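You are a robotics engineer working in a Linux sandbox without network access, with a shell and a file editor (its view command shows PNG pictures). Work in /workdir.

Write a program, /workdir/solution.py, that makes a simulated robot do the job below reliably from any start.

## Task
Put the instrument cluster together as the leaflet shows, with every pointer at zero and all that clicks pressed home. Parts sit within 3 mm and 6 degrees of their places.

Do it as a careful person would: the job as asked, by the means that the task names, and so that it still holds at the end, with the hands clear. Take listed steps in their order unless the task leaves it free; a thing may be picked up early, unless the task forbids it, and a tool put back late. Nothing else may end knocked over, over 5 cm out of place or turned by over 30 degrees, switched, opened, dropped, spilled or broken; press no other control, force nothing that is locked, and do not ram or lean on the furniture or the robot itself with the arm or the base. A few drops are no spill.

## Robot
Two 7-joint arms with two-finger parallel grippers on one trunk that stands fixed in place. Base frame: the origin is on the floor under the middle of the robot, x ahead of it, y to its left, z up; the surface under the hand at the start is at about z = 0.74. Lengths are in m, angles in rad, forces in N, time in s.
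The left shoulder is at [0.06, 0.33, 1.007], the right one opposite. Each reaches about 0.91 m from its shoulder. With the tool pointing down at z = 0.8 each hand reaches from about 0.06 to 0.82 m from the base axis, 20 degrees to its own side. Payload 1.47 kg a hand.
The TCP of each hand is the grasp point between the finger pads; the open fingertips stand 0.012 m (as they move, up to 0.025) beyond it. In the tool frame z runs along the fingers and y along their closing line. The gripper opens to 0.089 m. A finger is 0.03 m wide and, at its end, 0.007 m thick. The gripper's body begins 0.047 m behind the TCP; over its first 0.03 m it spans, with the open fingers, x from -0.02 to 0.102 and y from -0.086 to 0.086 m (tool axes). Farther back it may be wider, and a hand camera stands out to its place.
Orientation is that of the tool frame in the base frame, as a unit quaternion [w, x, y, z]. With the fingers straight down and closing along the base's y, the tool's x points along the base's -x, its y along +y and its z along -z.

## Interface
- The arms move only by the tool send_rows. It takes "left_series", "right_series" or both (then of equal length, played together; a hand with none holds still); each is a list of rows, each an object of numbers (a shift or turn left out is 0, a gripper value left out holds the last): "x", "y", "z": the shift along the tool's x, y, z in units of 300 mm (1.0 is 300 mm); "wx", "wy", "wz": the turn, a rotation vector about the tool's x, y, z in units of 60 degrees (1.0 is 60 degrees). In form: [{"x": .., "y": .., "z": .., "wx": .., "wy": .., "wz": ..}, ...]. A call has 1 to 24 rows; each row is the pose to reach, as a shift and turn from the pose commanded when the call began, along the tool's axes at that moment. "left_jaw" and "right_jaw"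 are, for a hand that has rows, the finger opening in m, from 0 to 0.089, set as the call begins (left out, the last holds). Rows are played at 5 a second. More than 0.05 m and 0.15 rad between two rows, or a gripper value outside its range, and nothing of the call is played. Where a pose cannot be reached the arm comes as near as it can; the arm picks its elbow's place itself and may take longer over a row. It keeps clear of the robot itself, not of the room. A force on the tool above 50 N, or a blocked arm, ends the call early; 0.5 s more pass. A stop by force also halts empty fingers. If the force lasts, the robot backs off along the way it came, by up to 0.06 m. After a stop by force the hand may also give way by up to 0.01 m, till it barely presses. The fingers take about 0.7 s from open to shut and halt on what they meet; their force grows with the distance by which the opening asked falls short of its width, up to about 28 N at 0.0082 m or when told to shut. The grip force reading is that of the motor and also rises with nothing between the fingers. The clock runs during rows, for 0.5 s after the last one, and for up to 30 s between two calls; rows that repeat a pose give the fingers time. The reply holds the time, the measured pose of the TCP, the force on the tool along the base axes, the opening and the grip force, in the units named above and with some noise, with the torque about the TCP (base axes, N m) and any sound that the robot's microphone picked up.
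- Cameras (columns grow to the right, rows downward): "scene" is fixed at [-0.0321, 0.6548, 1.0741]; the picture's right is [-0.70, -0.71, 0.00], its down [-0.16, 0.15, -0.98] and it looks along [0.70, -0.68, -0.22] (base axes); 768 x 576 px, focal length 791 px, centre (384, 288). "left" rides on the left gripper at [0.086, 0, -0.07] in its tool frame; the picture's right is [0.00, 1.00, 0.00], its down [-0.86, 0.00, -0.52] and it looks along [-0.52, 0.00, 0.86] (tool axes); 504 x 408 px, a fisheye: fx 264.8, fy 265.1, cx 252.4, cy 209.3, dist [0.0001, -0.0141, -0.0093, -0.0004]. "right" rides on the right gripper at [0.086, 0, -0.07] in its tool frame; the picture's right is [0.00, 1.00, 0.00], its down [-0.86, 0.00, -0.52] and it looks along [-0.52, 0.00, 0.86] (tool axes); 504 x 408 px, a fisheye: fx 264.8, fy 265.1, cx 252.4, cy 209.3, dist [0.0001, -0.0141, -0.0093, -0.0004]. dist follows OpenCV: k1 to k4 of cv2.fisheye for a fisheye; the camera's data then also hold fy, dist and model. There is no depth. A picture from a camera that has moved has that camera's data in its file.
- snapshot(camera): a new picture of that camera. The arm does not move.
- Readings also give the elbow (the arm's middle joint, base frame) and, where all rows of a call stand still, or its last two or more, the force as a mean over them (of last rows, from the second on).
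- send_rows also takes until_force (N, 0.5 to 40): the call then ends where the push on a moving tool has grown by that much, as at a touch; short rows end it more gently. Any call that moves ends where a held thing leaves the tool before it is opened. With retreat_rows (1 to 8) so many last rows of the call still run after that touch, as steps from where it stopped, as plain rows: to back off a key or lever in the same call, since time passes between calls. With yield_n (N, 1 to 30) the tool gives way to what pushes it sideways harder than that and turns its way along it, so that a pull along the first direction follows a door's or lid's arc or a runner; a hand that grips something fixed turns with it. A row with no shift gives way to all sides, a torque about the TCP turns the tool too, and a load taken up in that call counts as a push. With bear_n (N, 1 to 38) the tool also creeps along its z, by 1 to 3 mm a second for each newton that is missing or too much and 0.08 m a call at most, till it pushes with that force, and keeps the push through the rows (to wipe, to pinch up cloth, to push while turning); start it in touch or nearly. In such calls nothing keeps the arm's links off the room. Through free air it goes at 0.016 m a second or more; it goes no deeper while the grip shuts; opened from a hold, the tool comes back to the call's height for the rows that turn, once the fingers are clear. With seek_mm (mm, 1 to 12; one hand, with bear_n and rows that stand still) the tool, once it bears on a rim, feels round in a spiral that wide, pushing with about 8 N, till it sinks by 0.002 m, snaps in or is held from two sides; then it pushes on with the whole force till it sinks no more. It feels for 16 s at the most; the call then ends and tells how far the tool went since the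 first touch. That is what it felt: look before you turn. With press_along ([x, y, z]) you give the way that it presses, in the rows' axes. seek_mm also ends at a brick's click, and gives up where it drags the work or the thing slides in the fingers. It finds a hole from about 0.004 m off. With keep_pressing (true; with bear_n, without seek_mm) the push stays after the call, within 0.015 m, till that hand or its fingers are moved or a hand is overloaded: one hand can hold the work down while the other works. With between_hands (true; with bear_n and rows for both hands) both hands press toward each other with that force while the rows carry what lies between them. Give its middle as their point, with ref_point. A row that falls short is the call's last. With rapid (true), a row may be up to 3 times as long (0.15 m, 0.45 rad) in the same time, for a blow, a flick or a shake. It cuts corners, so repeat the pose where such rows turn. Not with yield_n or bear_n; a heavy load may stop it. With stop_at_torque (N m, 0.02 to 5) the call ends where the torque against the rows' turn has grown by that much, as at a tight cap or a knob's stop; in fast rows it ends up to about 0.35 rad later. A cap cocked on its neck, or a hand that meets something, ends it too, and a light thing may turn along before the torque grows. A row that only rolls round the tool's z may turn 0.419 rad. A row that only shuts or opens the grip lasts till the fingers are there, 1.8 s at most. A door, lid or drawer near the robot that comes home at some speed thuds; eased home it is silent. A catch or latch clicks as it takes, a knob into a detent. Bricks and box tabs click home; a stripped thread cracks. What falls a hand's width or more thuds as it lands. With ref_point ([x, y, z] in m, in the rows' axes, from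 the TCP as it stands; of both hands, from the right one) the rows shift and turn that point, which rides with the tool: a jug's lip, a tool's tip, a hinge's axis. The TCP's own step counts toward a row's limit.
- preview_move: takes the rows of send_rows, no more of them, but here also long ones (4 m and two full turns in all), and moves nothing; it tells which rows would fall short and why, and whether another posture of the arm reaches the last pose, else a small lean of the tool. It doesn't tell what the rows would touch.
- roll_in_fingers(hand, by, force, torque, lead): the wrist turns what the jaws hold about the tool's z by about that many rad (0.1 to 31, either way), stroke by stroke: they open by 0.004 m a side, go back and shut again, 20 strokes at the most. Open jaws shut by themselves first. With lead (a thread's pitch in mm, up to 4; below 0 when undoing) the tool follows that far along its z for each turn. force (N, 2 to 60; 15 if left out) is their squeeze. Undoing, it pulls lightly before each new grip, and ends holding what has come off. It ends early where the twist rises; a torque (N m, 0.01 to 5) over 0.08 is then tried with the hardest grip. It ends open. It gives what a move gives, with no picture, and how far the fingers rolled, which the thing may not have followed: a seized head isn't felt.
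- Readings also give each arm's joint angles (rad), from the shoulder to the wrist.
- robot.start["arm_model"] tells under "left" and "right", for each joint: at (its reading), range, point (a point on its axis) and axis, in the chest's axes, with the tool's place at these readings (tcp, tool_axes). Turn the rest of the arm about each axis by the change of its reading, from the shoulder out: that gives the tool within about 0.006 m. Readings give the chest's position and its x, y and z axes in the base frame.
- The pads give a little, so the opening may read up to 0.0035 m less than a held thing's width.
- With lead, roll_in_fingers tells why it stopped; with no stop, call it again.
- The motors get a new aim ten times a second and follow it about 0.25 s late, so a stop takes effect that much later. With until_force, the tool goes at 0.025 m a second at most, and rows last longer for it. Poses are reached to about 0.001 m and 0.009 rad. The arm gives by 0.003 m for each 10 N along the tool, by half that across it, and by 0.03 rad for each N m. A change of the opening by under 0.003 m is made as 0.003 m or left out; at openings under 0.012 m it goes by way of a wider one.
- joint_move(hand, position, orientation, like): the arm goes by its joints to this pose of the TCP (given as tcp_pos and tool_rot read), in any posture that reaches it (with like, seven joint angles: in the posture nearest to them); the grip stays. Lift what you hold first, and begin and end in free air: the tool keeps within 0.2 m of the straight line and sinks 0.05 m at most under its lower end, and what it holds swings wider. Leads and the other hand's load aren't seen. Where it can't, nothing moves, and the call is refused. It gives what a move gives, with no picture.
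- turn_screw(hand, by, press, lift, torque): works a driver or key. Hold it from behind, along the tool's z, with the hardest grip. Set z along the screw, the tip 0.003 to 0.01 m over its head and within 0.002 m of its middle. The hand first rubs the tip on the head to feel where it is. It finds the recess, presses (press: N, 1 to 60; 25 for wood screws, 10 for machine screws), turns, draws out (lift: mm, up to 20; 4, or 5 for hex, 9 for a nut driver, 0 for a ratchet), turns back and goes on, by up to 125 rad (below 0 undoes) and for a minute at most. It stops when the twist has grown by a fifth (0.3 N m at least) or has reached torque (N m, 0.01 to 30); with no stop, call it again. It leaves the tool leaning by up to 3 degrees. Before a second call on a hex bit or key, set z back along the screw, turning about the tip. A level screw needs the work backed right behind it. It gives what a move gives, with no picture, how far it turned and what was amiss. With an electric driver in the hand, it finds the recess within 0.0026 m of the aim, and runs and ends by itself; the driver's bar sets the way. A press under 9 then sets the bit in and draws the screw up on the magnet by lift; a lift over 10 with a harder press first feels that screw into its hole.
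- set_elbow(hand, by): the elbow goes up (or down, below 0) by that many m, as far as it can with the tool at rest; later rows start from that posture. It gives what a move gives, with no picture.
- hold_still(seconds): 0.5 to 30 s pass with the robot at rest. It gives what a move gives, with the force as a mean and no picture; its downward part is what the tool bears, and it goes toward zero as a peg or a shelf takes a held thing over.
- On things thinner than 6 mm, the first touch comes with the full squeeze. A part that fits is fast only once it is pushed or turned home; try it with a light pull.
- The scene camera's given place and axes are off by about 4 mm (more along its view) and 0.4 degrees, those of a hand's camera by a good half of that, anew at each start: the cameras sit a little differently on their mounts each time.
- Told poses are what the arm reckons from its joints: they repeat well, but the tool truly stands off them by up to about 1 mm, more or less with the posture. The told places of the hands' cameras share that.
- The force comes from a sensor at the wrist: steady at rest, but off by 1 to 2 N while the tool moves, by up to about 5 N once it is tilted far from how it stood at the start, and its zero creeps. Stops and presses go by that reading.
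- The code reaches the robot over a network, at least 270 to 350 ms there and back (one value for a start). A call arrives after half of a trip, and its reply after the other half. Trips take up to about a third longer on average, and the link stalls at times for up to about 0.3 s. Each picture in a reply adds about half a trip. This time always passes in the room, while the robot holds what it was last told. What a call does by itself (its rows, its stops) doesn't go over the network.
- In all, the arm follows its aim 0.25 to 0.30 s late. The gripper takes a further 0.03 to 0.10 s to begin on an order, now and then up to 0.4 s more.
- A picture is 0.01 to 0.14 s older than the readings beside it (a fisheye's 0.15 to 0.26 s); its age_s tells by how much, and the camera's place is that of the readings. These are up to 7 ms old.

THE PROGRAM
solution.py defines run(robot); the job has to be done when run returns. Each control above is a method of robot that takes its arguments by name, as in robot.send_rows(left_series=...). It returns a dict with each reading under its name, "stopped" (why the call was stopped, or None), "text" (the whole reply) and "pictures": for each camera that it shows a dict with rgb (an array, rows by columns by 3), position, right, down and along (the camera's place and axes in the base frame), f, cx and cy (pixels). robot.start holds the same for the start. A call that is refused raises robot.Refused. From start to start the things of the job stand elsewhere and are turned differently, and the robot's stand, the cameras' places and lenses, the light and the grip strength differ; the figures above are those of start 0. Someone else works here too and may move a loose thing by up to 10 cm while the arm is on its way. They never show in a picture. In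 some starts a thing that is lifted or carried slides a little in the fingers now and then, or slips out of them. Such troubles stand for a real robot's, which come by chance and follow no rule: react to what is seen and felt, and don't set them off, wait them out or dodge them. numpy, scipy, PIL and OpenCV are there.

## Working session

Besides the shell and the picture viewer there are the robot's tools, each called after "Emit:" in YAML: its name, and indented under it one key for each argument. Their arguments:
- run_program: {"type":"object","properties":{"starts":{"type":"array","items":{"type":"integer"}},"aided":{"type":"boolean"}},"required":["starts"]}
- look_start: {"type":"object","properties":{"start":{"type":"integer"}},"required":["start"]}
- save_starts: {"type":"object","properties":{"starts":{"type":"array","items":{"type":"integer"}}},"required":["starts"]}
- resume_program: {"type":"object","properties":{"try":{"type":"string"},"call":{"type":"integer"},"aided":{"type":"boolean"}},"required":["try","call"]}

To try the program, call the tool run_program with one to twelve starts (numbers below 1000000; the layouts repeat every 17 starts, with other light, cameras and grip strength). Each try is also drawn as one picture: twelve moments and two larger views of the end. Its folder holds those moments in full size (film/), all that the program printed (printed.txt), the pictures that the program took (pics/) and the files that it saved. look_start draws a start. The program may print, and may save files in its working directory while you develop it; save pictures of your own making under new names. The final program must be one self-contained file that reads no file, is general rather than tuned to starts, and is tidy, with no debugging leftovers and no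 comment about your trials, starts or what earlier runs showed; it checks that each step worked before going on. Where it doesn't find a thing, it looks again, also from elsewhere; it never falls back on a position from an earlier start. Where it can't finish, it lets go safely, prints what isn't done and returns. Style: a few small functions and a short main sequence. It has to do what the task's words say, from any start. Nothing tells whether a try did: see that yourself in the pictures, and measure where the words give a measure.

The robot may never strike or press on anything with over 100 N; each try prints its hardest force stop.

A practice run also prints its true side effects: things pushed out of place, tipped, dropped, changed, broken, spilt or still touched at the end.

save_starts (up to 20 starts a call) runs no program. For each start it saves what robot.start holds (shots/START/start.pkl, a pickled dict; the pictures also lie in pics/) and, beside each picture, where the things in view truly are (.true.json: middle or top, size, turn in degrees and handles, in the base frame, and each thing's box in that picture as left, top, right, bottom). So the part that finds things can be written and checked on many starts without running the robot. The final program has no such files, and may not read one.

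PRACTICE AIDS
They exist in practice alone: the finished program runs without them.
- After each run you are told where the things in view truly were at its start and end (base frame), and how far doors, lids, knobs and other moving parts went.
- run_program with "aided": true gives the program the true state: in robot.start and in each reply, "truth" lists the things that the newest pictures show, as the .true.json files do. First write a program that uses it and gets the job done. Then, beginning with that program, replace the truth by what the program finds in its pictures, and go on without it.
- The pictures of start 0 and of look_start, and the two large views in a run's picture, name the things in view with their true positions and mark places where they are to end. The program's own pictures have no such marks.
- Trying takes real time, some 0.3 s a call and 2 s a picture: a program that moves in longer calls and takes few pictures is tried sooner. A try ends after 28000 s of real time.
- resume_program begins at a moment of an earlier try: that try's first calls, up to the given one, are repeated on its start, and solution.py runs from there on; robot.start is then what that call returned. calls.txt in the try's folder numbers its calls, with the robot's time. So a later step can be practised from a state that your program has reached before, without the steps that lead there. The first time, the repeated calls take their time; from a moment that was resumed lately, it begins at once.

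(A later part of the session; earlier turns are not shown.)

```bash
    part = find(bench, LONG if count < 2 else SHORT)
    home = bench.fitted(CIRCUIT)[0].pose @ shift(*SPINDLES[count], 30.5) @ turn(z=ZERO)
    hand, plan = pick(bench, part, pointer_grips, home)
    snaps = hand.snaps
    hand.go(home @ shift(z=35) @ hand.grip)
    view = hand.look()
    hand.measure_load(view, (1.5, 0.3, 0.5, FIXED, FIXED, 6))
    feel_in(hand, home, 3.5, view)
    for _ in range(4):
        hand.release(22)
        part.pose, share = locate([hand.look()], part.shape, home @ shift(z=1), (1, 1, 0.5, FIXED, FIXED, 8))
        note('needle', part.shape.name, share, inv(home) @ part.pose)
        if abs(heading(inv(home) @ part.pose)) < 2.5 or hand.snaps > snaps:
            break
        hand.lower(part.pose @ plan.grip, 8, force=4)
        hand.take(part, plan.grip, plan.width)
        hand.move(hand.aim @ turn(z=heading(inv(home) @ part.pose)))
    else:
        raise Trouble('the pointer does not stay at zero')
    press_top(hand, tips_on(hand.aim, home[:3, 3], 0), 0, snaps)
    hand.move(hand.aim, jaw=30)
    part.pose, share = locate([hand.look()], part.shape, home, (1, 1, 0.5, FIXED, FIXED, 8))
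    note('needle', part.shape.name, share, inv(home) @ part.pose)
    bench.fix(part)


def hood_grips(bench, part):
    """The hood is the same both ways round; it is taken by the wall that is to be in front."""
    part.pose = part.pose @ turn(z=180 * (part.pose[0, 1] < 0))
    return [plan for x in (0, -25, 25) for plan in
            grips(bench.hands[::-1], 7, shift(x, -51.5, -6), 6, (0, 180), (0, -10, 10), cost=abs(x) / 5, play=14)]


def fit_hood(bench):
    lay_in(bench, HOOD, hood_grips, bench.fitted(HOUSING)[0], 18.2)


def move_both(bench, goals, step, **options):
    """Moves both hands together; tells whether they got there."""
    count = max(len(hand.path([goal], step)) for hand, goal in zip(bench.hands, goals))
    for first in range(0, count + 1, 24):
        paths = [[blend(start, goal, min(1, (k + 1) / count)) for k in range(count + 1)][first:first + 24]
                 for start, goal in zip(starts if first else (starts := [hand.aim for hand in bench.hands]), goals)]
        reply = bench.left.robot.send_rows(**{hand.side + '_series': hand.rows(path)
                                              for hand, path in zip(bench.hands, paths)}, **options)
        if not all([hand.arrive(reply, path[-1]) for hand, path in zip(bench.hands, paths)]):
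            return False
    return True


def lens_holds(bench, places):
    """Tool poses on the lens: the left fingers cradle its front left corner, the shut right ones bear on its end."""
    left = [shift(-134, -58, -4) @ turn(z=45) @ shift(10) @ turn(y=-lean) @ DOWN @ turn(z=180)
            @ shift(-15, 0, 0.9 - tip_length(20)) for lean in (30, 38, 46)]
    right = [shift(141.3, 0, -3) @ pinch(0, 4.5, yaw, 0, lean) for yaw, lean in ((270, 0), (90, 0), (270, -8), (270, -14))]
    holds = [next((hold for hold in holds if all(hand.arm.spare(T @ hold) > 0.006 and hand.arm.posture(T @ hold) is not None
                                                 for T in places)), None) for hand, holds in zip(bench.hands, (left, right))]
    if any(hold is None for hold in holds):
        raise Trouble('the lens is out of reach')
    return holds


def squeeze_lens(bench, lens, home):
    """Takes the lens, which is wider than the fingers open, between both hands; returns their aims on it."""
    (left, right), views = bench.hands, []
    bench.use(right)
    for x in (10, 90):
        right.go(right.within_reach(lens.pose @ shift(x, 20, 75) @ hand_at((0, 0, 0), 270)), jaw=89)
        views.append(right.look())
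    bench.inspect(views, lens)
    holds = lens_holds(bench, [lens.pose, shift(z=70) @ lens.pose, home])
    right.go(lens.pose @ shift(6, 0, 30) @ holds[1], jaw=0)
    left.go(lens.pose @ shift(-5, -5, 30) @ holds[0], jaw=20)
    if not still_there(bench, right.look(), lens):
        raise Trouble('the lens has been moved')
    if not move_both(bench, [lens.pose @ shift(-4, -4) @ holds[0], lens.pose @ shift(6) @ holds[1]], 5, until_force=4):
        raise Trouble('the fingers met something at the lens')
    way = unit(np.array([268.0, 58, 0]))
    for depth in np.arange(0, 8, 1.0):
        move_both(bench, [lens.pose @ shift(*(sign * depth * way)) @ hold for sign, hold in zip((1, -1), holds)], 2)
        force = (right.force - left.force) @ lens.pose[:3, :3] @ way / 2
        note('squeeze', depth, force, lens.pose)
        if force > 3:
            return [inv(lens.pose) @ hand.aim for hand in bench.hands]
    raise Trouble('the lens gives way')


def fit_lens(bench):
    lens, hood, right = find(bench, LENS), bench.fitted(HOOD)[0], bench.right
    home = hood.pose @ shift(z=2)
    aims = squeeze_lens(bench, lens, home)
    lifted, hold = pose((0, 0, home[2, 3] + 45 * MM - lens.pose[2, 3])) @ lens.pose, inv(lens.pose) @ right.pose
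    for T, step in ((shift(z=15) @ lens.pose, 3), (lifted, 10), (home @ shift(z=45), 20), (home @ shift(z=26), 10)):
        move_both(bench, [T @ aim for aim in aims], step)
        note('carry', '', (right.force - bench.left.force)[1] / 2, inv(T) @ right.pose @ inv(hold))
    view = right.look()
    seen, share = locate([view], LENS, view.tool @ inv(hold), (3, 3, 0.3, FIXED, FIXED, 2))
    note('lens', 'over', share, inv(home) @ seen)
    aims = [inv(pose((*seen[:2, 3], T[2, 3])) @ turn(z=heading(seen))) @ hand.aim for hand in bench.hands]
    move_both(bench, [home @ shift(z=18) @ aim for aim in aims], 3)
    move_both(bench, [home @ shift(z=-2) @ aim for aim in aims], 2, until_force=2.5)
    note('lens', 'down', 0, inv(home) @ right.pose @ inv(hold))
    move_both(bench, [shift(-6, 8) @ bench.left.aim, shift(0, -8) @ right.aim], 3)
    move_both(bench, [shift(z=60) @ hand.aim for hand in bench.hands], 20)
    lens.pose, snaps = home @ shift(z=2.5), bench.use(right).snaps
    press_top(right, tips_on(home @ hand_at((0, 0, 0), 270), lens.pose[:3, 3], 0), 0, snaps)
    note('lens', 'snaps', right.snaps - snaps, home)
    lens.pose = home
    bench.fix(lens)


def button_grips(bench, part):
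    return grips(bench.hands, 11, shift(z=-5), 3, range(0, 360, 20), (0, -12, -24), (0, -8, 8))


def fit_button(bench):
    part = find(bench, BUTTON)
    home = bench.fitted(CIRCUIT)[0].pose @ shift(*STEM, 55.5)
    hand, _ = pick(bench, part, button_grips)
    part.pose = home
    plan = bench.best(part, [Plan(hand, turn(z=yaw) @ hand.grip, 0, 20, abs(yaw) / 90) for yaw in range(-180, 180, 20)])
    if plan is None:
        raise Trouble('the stem is out of reach')
    hand.grip, snaps = plan.grip, hand.snaps
    hand.go(home @ shift(z=35) @ hand.grip)
    view = hand.look()
    hand.measure_load(view, (1.5, 0.3, 0.5, FIXED, FIXED, FIXED))
    feel_in(hand, home, 7.5, view)
    if hand.snaps == snaps:
        hand.press(15)
    hand.release(25)
    if hand.snaps == snaps:
        press_top(hand, tips_on(hand.aim, home[:3, 3], 0), 0, snaps)
    bench.fix(part)


def let_go(bench):
    """Lays down what the hands hold, and parks them."""
    for hand in bench.hands:
        if hand.load:
            hand.move(hand.raised(hand.aim))
            set_down(bench, bench.use(hand))
    for hand in bench.hands:
        hand.move(hand.raised(hand.aim))
    for hand in bench.hands:
        bench.use(hand)
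    bench.loose = []


STEPS = [('camera check', get_ready), ('circuit board', fit_circuit), ('display', fit_display),
         *[('lamp', fit_lamp)] * 4, ('dial plate', fit_dial), *[('pointer', fit_pointer)] * 4,
         ('hood', fit_hood), ('lens', fit_lens), ('button', fit_button)]


def run(robot):
    bench = Bench(robot)
    for number, (name, step) in enumerate(STEPS):
        for _ in range(4):
            try:
                step(bench)
                break
            except (Trouble, robot.Refused) as trouble:
                print(f'{name}: {trouble}')
                let_go(bench)
        else:
            print('Not done:', ', '.join(name for name, _ in STEPS[number:]))
            return
    let_go(bench)
    print('The cluster is put together.')
EOF
python3 - <<'EOF'
s=open('/workdir/src/10_base.py').read()
s=s.replace('''    """A step did not work out."""
''','''    """A step did not work out."""


class Blocked(Trouble):
    """A part cannot be got at where it lies."""
''')
open('/workdir/src/10_base.py','w').write(s)
s=open('/workdir/src/50_handling.py').read()
s=s.replace("def grips(hands","ROUGH = 50\n\n\ndef grips(hands")
open('/workdir/src/50_handling.py','w').write(s)
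s=open('/workdir/dev.py').read()
s=s.replace("class FakeHand:","def note(*a): pass\nclass FakeHand:")
open('/workdir/dev.py','w').write(s)
EOF
cat > full.py <<'EOF'

import time as _time, traceback as _tb
_run=run; _R=[None]
def note(what,name,value,T):
    print('%3d %s %s %.2f'%(_R[0].n,what,name,value),np.r_[T[:3,3]*1e3,np.degrees(rotvec(T))].round(1).tolist() if np.linalg.norm(T[:3,3])<.15 else show(T).round(1).tolist(),flush=True)
def _wrap(name,step):
    def f(bench):
        print('== %s (call %d, cpu %.0f)'%(name,_R[0].n,_time.process_time()),flush=True)
        step(bench)
    return f
def run(robot):
    _R[0]=Logged(robot,REPLAY)
    STEPS[:]=[(n,_wrap(n,s)) for k,(n,s) in enumerate(STEPS) if k not in SKIP]
    try: _run(_R[0])
    except Exception: print(_tb.format_exc()[-1500:])
    print('calls',_R[0].n,'cpu %.0f'%_time.process_time())
REPLAY=None; SKIP=()
EOF
./mk.sh full.py && wc solution.py && python3 -c "
from dev import *
for s in KIT: print(s.name,[len(template(s,r)[-1]) for r in range(len(s.rests))])
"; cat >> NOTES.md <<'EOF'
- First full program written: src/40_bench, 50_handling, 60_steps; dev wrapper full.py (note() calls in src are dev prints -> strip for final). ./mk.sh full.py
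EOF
```

```text
  File "solution.py", line 1265
    for start, goal in zip(starts if first else (starts := [hand.aim for hand in bench.hands]), goals)]
                                                 ^^^^^^^^^^^^^^^^^^^^^^^^^^^^^^^^^^^^^^^^^^^^
SyntaxError: assignment expression cannot be used in a comprehension iterable expression
```

```bash
cd /workdir; ls; wc -l src/*.py; cat mk.sh; cat full.py; cat devlog.py
```

```text
__pycache__
dev.py
devlog.py
full.py
geo.py
lp.py
meas.py
mk.sh
old
pics
pr.sh
runs
sheet.py
shots
solution.py
src
start0
t10.py
t11.py
t12.py
t13.py
t14.py
t7.py
t8.py
t9.py
v
xlib.py
  109 src/10_base.py
  215 src/15_shapes.py
  231 src/20_vision.py
  192 src/30_hand.py
  142 src/40_bench.py
  216 src/50_handling.py
  286 src/60_steps.py
 1391 total
#!/bin/bash
# mk.sh [experiment.py]: sources + dev logger + experiment -> solution.py
cd /workdir
if [ -z "$1" ]; then cat src/*.py > solution.py; else cat src/*.py devlog.py "$@" > solution.py; fi
python3 -m py_compile solution.py

import time as _time, traceback as _tb
_run=run; _R=[None]
def note(what,name,value,T):
    print('%3d %s %s %.2f'%(_R[0].n,what,name,value),np.r_[T[:3,3]*1e3,np.degrees(rotvec(T))].round(1).tolist() if np.linalg.norm(T[:3,3])<.15 else show(T).round(1).tolist(),flush=True)
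def _wrap(name,step):
    def f(bench):
        print('== %s (call %d, cpu %.0f)'%(name,_R[0].n,_time.process_time()),flush=True)
        step(bench)
    return f
def run(robot):
    _R[0]=Logged(robot,REPLAY)
    STEPS[:]=[(n,_wrap(n,s)) for k,(n,s) in enumerate(STEPS) if k not in SKIP]
    try: _run(_R[0])
    except Exception: print(_tb.format_exc()[-1500:])
    print('calls',_R[0].n,'cpu %.0f'%_time.process_time())
REPLAY=None; SKIP=()


import pickle as _pk, glob as _glob, os as _os
from PIL import Image as _Image
np.set_printoptions(suppress=True,precision=3,linewidth=200)
def show(T): return np.r_[T[:3,3]*1e3,heading(T),np.degrees(np.arccos(np.clip(T[2,2],-1,1)))].round(2)
def off(A,B):
    D=inv(A)@B; return np.r_[D[:3,3]*1e3,np.degrees(rotvec(D))].round(2)
def at(x,y,z,yaw=-90): return pose((x,y,z))@turn(z=yaw)
class Logged:
    """development only: records every call and reply; replays an earlier log up to a call"""
    def __init__(s,robot,replay=None):
        s._r=robot; s.Refused=robot.Refused; s.n=0; s.f=open('log.pkl','wb'); s.old=[]; _os.makedirs('lp',exist_ok=True)
        if replay:
            s.dir=sorted(_glob.glob('/workdir/runs/%03d_*'%replay[0]))[0]; f=open(s.dir+'/log.pkl','rb')
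            s.old=[_pk.load(f) for k in range(replay[1]+1)]
            s.start=s._old('start',{})
        else:
            s.start=robot.start; s._put('start',{},robot.start)
    def _old(s,name,kw):
        n,was,kw0,d=s.old[s.n]
        assert was==name,(n,was,name)
        _pk.dump((n,was,kw0,d),s.f); s.f.flush()
        if 'refused' in d: raise s.Refused(d['refused'])
        d=dict(d); d['pictures']={c:dict(p,rgb=np.array(_Image.open(_glob.glob('/workdir/runs/*/lp/'+p['key'])[0]).convert('RGB'))) for c,p in d['pictures'].items()}
        return d
    def _put(s,name,kw,r):
        d={k:v for k,v in r.items() if k!='pictures'}; d['pictures']={}
        for c,p in (r.get('pictures') or {}).items():
            key='%03d_%s_%s.png'%(s.n,c,_os.urandom(3).hex()); cv2.imwrite('lp/'+key,p['rgb'][...,::-1],[cv2.IMWRITE_PNG_COMPRESSION,1])
            d['pictures'][c]=dict({a:b for a,b in p.items() if a!='rgb'},key=key)
        _pk.dump((s.n,name,kw,d),s.f); s.f.flush()
    def __getattr__(s,name):
        fn=getattr(s._r,name)
        def call(**kw):
            s.n+=1
            if s.n<len(s.old): return s._old(name,kw)
            try: r=fn(**kw)
            except s.Refused as e:
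                s._put(name,kw,{'refused':str(e)}); raise
            s._put(name,kw,r); return r
        return call
def told(h):
    import re
    t=[l for l in h.text.split('\n') if not re.match(r'(left_|right_|time_s|chest|.* joints allow)',l)]
    print('  ',h.robot.n,h.side,show(h.pose)[:3],'F',h.force,'w',round(h.width,1),' | '.join(t)[:400])
```

```bash
cd /workdir; cat src/10_base.py src/15_shapes.py
```

```text
"""Puts the instrument cluster together in the order of the leaflet.

Poses are 4x4 matrices. Part frames have x to the right and y to the rear of the
finished cluster and z up; their measures are given in mm.
"""
from collections import namedtuple
from functools import lru_cache

import cv2
import numpy as np
from scipy.spatial.transform import Rotation

MM = 1e-3


class Trouble(Exception):
    """A step did not work out."""


class Blocked(Trouble):
    """A part cannot be got at where it lies."""


# ---------------------------------------------------------------- poses

def pose(position=(0, 0, 0), rotation=np.eye(3)):
    T = np.eye(4)
    T[:3, :3], T[:3, 3] = rotation, position
    return T


def shift(x=0.0, y=0.0, z=0.0):
    """A shift in mm."""
    return pose(np.array([x, y, z]) * MM)


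def spin(vector):
    """A turn by a rotation vector in rad."""
    return pose(rotation=cv2.Rodrigues(np.array(vector, float))[0])


def turn(x=0.0, y=0.0, z=0.0):
    """A turn by a rotation vector in degrees."""
    return spin(np.radians([x, y, z]))


def inv(T):
    return pose(-T[:3, :3].T @ T[:3, 3], T[:3, :3].T)


def apply(T, points):
    return np.asarray(points) @ T[:3, :3].T + T[:3, 3]


def rotvec(T):
    return Rotation.from_matrix(T[:3, :3]).as_rotvec()


def unit(v):
    return v / (np.linalg.norm(v, axis=-1, keepdims=True) + 1e-12)


def grid(xs, ys):
    """Points in the plane z = 0, rows by columns, from coordinates in mm."""
    return np.stack(np.broadcast_arrays(xs[None], ys[:, None], 0.0), -1) * MM


def heading(T):
    return np.degrees(np.arctan2(T[1, 0], T[0, 0]))


def tilt(T):
    return np.degrees(np.arccos(np.clip(T[2, 2], -1, 1)))


def level(T):
    return pose(T[:3, 3]) @ turn(z=heading(T))


def apart(A, B):
    """The distance in mm and the angle in degrees between two poses."""
    return np.linalg.norm(A[:3, 3] - B[:3, 3]) / MM, np.degrees(np.linalg.norm(rotvec(inv(A) @ B)))


def blend(A, B, t):
    T = A @ spin(rotvec(inv(A) @ B) * t)
    T[:3, 3] = A[:3, 3] + t * (B[:3, 3] - A[:3, 3])
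    return T


DOWN = turn(y=180)
CAMERA = shift(86, 0, -70) @ turn(y=-31) @ turn(z=90)


def hand_at(position, yaw=0.0, lean=0.0):
    """A tool pose pointing down; at yaw 0 its camera is on the robot's side, and lean tips it forward."""
    return pose(position) @ turn(z=yaw) @ turn(y=-lean) @ DOWN


def tip_length(width):
    """How far the fingertips stand beyond the TCP (mm) at this opening (mm)."""
    return np.sqrt(55 ** 2 - (width / 2 - 9) ** 2) - 29.0


def pinch(width, depth, yaw=0.0, offset=0.0, lean=0.0):
    """A tool pose that grips the origin, offset mm toward the camera and depth mm over the fingers' lowest corner."""
    a = np.radians(lean)
    beyond = (depth - (15.5 - np.sign(lean) * offset) * abs(np.sin(a))) / np.cos(a)
    return hand_at((0, 0, 0), yaw, lean) @ shift(-offset, 0, beyond - tip_length(width))


# ---------------------------------------------------------------- shapes

# A colour is log(red / green), log(blue / green), their tolerance, and the range of log(green), all against white.
BLUE, GREEN = (-0.47, 0.41, 0.09, -2.0, 0.2), (-0.52, -0.32, 0.22, -2.0, 0.2)
MINT, GLASS = (-0.19, -0.07, 0.08, -1.2, 0.6), (-0.29, 0.32, 0.08, -1.5, 0.2)
WHITE, BLACK = (-0.02, 0.02, 0.14, -0.1, 2.0), (-0.03, 0.07, 0.25, -5.0, -0.75)
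GREY, OLIVE = (-0.04, 0.07, 0.1, -1.2, 0.3), (-0.04, -0.2, 0.14, -1.4, 0.4)
COBALT, IVORY = (-0.45, 0.58, 0.11, -2.0, 0.2), (0.0, 0.01, 0.16, -0.5, 2.0)
RED, ORANGE = (1.15, 0.0, 0.65, -3.0, 0.2), (0.65, -0.1, 0.62, -1.5, 0.5)
AMBER = (0.3, -0.75, 0.45, -2.0, 0.5)


def line(a, b, sign=0, step=4.0):
    """Edge samples: point, tangent and contrast (1: brighter on the tangent's left seen from above)."""
    a, b = np.array(a, float), np.array(b, float)
    n = max(2, int(np.linalg.norm(b - a) / step))
    t = np.linspace(0, 1, n + 2)[1:-1, None]
    return np.hstack([(a + t * (b - a)) * MM, np.tile([*unit(b - a), sign], (n, 1))])


def frame(x, y, z, w, h, sign=0, step=4.0):
    corners = [(x + i * w / 2, y + j * h / 2, z) for i, j in ((-1, -1), (1, -1), (1, 1), (-1, 1))]
    return np.vstack([line(corners[k - 1], corners[k], sign, step) for k in range(4)])


def ring(x, y, z, r, sign=0, n=16):
    a = np.arange(n) * 2 * np.pi / n
    c, s, one = np.cos(a), np.sin(a), np.ones(n)
    return np.stack([(x + r * c) * MM, (y + r * s) * MM, z * one * MM, -s, c, 0 * one, sign * one], 1)


def slab(origin, rays, low, high, axis):
    along = np.where(np.abs(rays[..., axis]) < 1e-9, 1e-9, rays[..., axis])
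    a, b = (low - origin[axis]) / along, (high - origin[axis]) / along
    return np.minimum(a, b), np.maximum(a, b)


class Box:
    def __init__(self, x, y, z, colour=None):
        self.low, self.high = np.sort([x, y, z], 1).T * MM
        self.colour, self.hull = colour, np.array([(a, b, c) for a in x for b in y for c in z]) * MM

    def span(self, origin, rays):
        """Where the rays enter and leave the solid."""
        enter, leave = zip(*(slab(origin, rays, self.low[k], self.high[k], k) for k in range(3)))
        return np.max(enter, 0), np.min(leave, 0)

    def outline(self, eye):
        (x0, y0, z0), (x1, y1, z1) = self.low / MM, self.high / MM
        return np.vstack([frame((x0 + x1) / 2, (y0 + y1) / 2, z, x1 - x0, y1 - y0, 0, 1.2) for z in (z0, z1)]
                         + [line((x, y, z0), (x, y, z1), 0, 1.2) for x in (x0, x1) for y in (y0, y1)])

    def gap(self, points):
        """The least sideways distance to points that the box comes to or passes when it moves along z."""
        points = points[points[:, 2] < self.high[2] + 0.7 * MM, :2]
        outside = np.maximum(0, np.maximum(self.low[:2] - points, points - self.high[:2]))
        return np.hypot(*outside.T).min(initial=1.0) / MM


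class Rod:
    """An upright cylinder."""

    def __init__(self, x, y, z, r, colour=None):
        self.centre, self.z, self.r = np.array([x, y]) * MM, np.array(z) * MM, r * MM
        self.colour, self.hull = colour, np.vstack([ring(x, y, end, r)[:, :3] for end in z])

    def span(self, origin, rays):
        o, d = origin[:2] - self.centre, rays[..., :2]
        a, b = d[..., 0] ** 2 + d[..., 1] ** 2 + 1e-14, d @ o
        square = b * b - a * (o @ o - self.r ** 2)
        root = np.sqrt(np.abs(square)) * np.sign(square)
        enter, leave = slab(origin, rays, *self.z, 2)
        return np.maximum((-b - root) / a, enter), np.minimum((-b + root) / a, leave)

    def outline(self, eye):
        (x, y), (z0, z1), r, way = self.centre / MM, self.z / MM, self.r / MM, eye[:2] - self.centre
        sides = np.arctan2(way[1], way[0]) + np.arccos(self.r / max(self.r, np.linalg.norm(way))) * np.array([-1, 1])
        return np.vstack([ring(x, y, z, r, 0, int(6 * r)) for z in (z0, z1)]
                         + [line((*p, z0), (*p, z1), 0, 1.0) for p in zip(x + r * np.cos(sides), y + r * np.sin(sides))])


class Shape:
    """Coloured solids.

    rests are the poses in which they lie over the ground, marks the edges that show them (else their
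    outlines do), keys the colours by which they are found, flips the turns that are easy to mistake,
    and tips the degrees by which they may lie aslant.
    """

    def __init__(self, name, solids, rests=(), marks=(), keys=None, flips=(), tips=0.01):
        self.name, self.solids, self.rests, self.marks, self.tips = name, solids, rests, list(marks), tips
        self.hull = np.vstack([solid.hull for solid in solids])
        self.middle = (self.hull.min(0) + self.hull.max(0)) / 2
        self.radius = np.linalg.norm(self.hull - self.middle, axis=1).max()
        self.big, self.flips = self.radius > 0.05, [np.eye(4), *flips]
        self.colours = list(dict.fromkeys(solid.colour for solid in solids if solid.colour))
        self.keys = keys or self.colours

    def edges(self, eye):
        return np.vstack(self.marks or [solid.outline(eye) for solid in self.solids])

    def cast(self, eye, rays):
        """How far the rays go to the shape, and the number of the colour that they meet (-1: none)."""
        depth, paint = np.full(rays.shape[:-1], np.inf), np.full(rays.shape[:-1], -1)
        for solid in self.solids:
            enter, leave = solid.span(eye, rays)
            first = (enter > 0) & (enter < leave) & (enter < depth)
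            depth[first], paint[first] = enter[first], self.colours.index(solid.colour) if solid.colour else -1
        return depth, paint

    def hides(self, eye, points, margin=0.6 * MM):
        depth = np.linalg.norm(points - eye, axis=-1)
        rays, hidden = (points - eye) / depth[..., None], np.zeros(depth.shape, bool)
        for solid in self.solids:
            enter, leave = solid.span(eye, rays)
            hidden |= (enter > 0) & (np.minimum(leave, depth) - enter > margin)
        return hidden

    def gap(self, points):
        return min(solid.gap(points) for solid in self.solids)


def gripper_shape(width, grow=0.0):
    """The gripper in its tool frame, with the edges of the fingers that its camera sees."""
    h, t, g = width / 2, tip_length(width), grow
    solids, marks = [Box((-40, 38), (-54, 54), (-150, -44 + g)), Box((38, 112), (-22, 22), (-110, -50))], []
    for s in (-1, 1):
        solids += [Box((-15.5 - g, 15.5 + g), (s * (h - g), s * (h + 7 + g)), (t - 42, t + g)),
                   Box((-8 - g, 8 + g), (s * h, s * (h + 13 + g)), (t - 42, t - 9 + g)),
                   Box((-16 - g, 16 + g), (s * (h - g - 2), s * (h / 2 + 52 + g)), (-60, t - 42 + g))]
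        marks += [line((15.6, s * (h + 7.3), t - 15), (15.6, s * (h + 7.3), t - 4), 0, 1.0),
                  line((-15, s * (h + 0.3), t - 19), (-15, s * (h + 0.3), t - 3), 0, 1.5),
                  line((-14, s * (h + 0.3), t - 0.9), (14, s * (h + 0.3), t - 0.9), 0, 2.0)]
    return Shape('gripper', solids, marks)


def walls(x, y, z, thick, colour=None):
    return ([Box((-x, x), (s * y, s * (y - thick)), z, colour) for s in (-1, 1)]
            + [Box((s * x, s * (x - thick)), (-y, y), z, colour) for s in (-1, 1)])


def mirrored(*places):
    return [(s * x, y) for x, y in places for s in (-1, 1)]


def pointer_shape(name, radius, length):
    """The origin is on top of the hub, and the needle lies along x."""
    return Shape(name, [Rod(0, 0, (-10, 0), radius, BLACK), Box((radius, length), (-1.1, 1.1), (-6, -4.5), ORANGE)],
                 [shift(z=10)])


SOCKETS, SPINDLES = mirrored((21, 27), (79, -29)), mirrored((48, 6), (105, -2))
SLOT, STEM, ZERO = (0, -33), (108, -36), -135

HOUSING = Shape('housing', walls(128, 52, (-30, 0), 2, WHITE) + [Box((-126, 126), (-50, 50), (-30, -28), WHITE)],
                [shift(z=30)], [frame(0, 0, 0, 256, 104, 1), frame(0, 0, 0, 252, 100, -1)])
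CIRCUIT = Shape('circuit board',
                [Box((-124, 124), (-48, 48), (-1.6, 0), GREEN), Rod(*STEM, (0, 50), 1.6)]
                + [Rod(*p, (0, 8), 14.4, WHITE) for p in SPINDLES] + [Rod(*p, (8, 24), 1.2) for p in SPINDLES],
                [shift(z=13.6)],
                [frame(0, 0, 0, 248, 96, step=8), frame(*SLOT, 0, 24.8, 3.7, -1, 3)]
                + [ring(*p, 0, 3.6, -1, 12) for p in SOCKETS] + [ring(*p, 8, 14.5, 1, 24) for p in SPINDLES],
                flips=[turn(z=180)], tips=1)
DIAL = Shape('dial plate',
             [Box((-124, 124), (-48, 48), (-2, 0), BLACK), Box((-14, 14), (29, 43), (0, 11), BLACK)]
             + [Box((x * 80, x * 100), (y * 38, y * 46), (-19, -2)) for x in (-1, 1) for y in (-1, 1)],
             [shift(z=19)],
             [frame(0, 0, 0, 248, 96, step=6), frame(*SLOT, 0, 31.7, 13.7)]
             + [ring(*p, 0, r + d * 0.45, d, 24) for p, r in zip(SPINDLES, (37.75, 37.75, 16.75, 16.75))
                for d in (-1, 1)],
             flips=[turn(z=180)], tips=1)
HOOD = Shape('hood', walls(131, 55, (-23, 0), 7, BLACK), [shift(z=23)],
             [frame(0, 0, z, w, h) for z, w, h in ((0, 262, 110), (0, 248, 96), (-23, 262, 110))], tips=2)
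LENS = Shape('lens', [Box((-134, 134), (-58, 58), (-11, 0), GLASS), Rod(*STEM, (0, 0.3), 6.5, BLACK)], [shift(z=20)],
             [ring(*STEM, 0.3, 6.5, -1, 24), ring(*STEM, 0.3, 3.7, 1, 12), frame(0, 0, 0, 268, 116, 1, 8)],
             [GLASS], [turn(z=180)])
LAMP = Shape('lamp', [Rod(0, 0, (-4.5, 0), 3.25, COBALT), Rod(0, 0, (0, 9), 5.7, COBALT),
                      Rod(0, 0, (9, 14), 2.5, IVORY)], [shift(z=5.75) @ turn(x=90), np.eye(4)])
DISPLAY = Shape('display',
                [Box((-17, 17), (-8, 8), (0, 15), GREY), Box((-12, 12), (-1.5, 1.5), (-4.5, 0), BLACK),
                 Box((-17, 17), (-7.9, 7.9), (15, 15.05), OLIVE), Box((-16, 16), (-7.4, -5.6), (15, 15.1), AMBER)],
                [shift(z=8) @ turn(x=90), np.eye(4)],
                [Box((-17, 17), (-8, 8), (0, 15)).outline(None), frame(0, 0, -4.5, 24, 3, 0, 1.2)],
                [GREY, OLIVE], [turn(z=180), shift(z=15) @ turn(y=180), shift(z=15) @ turn(x=180)], 3)
BUTTON = Shape('button', [Rod(0, 0, (-13, 0), 5.5, RED)], [shift(z=13)])
LONG, SHORT = pointer_shape('long pointer', 7, 35), pointer_shape('short pointer', 5.5, 16)

# The kit board has the frame of the housing that stands on it; the leaflet leans back from its foot.
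BOARD = Shape('kit board', [Box((-423, 147), (-93, 217), (-38, -30)), Box((-407.8, -196.2), (36, 68), (-30, -24))]
              + [Box((x * 58, x * 66), (104, 196), (-30, -18)) for x in (-1, 1)]
              + [Box((x * 110, x * 137), (y * 35, y * 60), (-30, -16)) for x in (-1, 1) for y in (-1, 1)]
              + [Rod(-200 - 54 * k, 0, (-30, -24), 7) for k in range(4)] + [Rod(-200, -55, (-30, -20), 2)])
FOOT = Shape('leaflet', [Box((-210, 210), (0, 30), (0, 1), WHITE), Box((-210, 210), (-20, 0), (0, 1), MINT)],
             [shift(z=-8)])
LEAFLET = Shape('leaflet', [Box((-290, 290), (0, 10), (0, 330))])


class Part:
    """A shape at a pose."""

    def __init__(self, shape, where):
        self.shape, self.pose = shape, where

    @property
    def middle(self):
        return apply(self.pose, self.shape.middle)

    @property
    def upright(self):
        return tilt(self.pose) < 30

    def overlaps(self, other, share):
        return np.linalg.norm((self.middle - other.middle)[:2]) < share * max(self.shape.radius, other.shape.radius)
```

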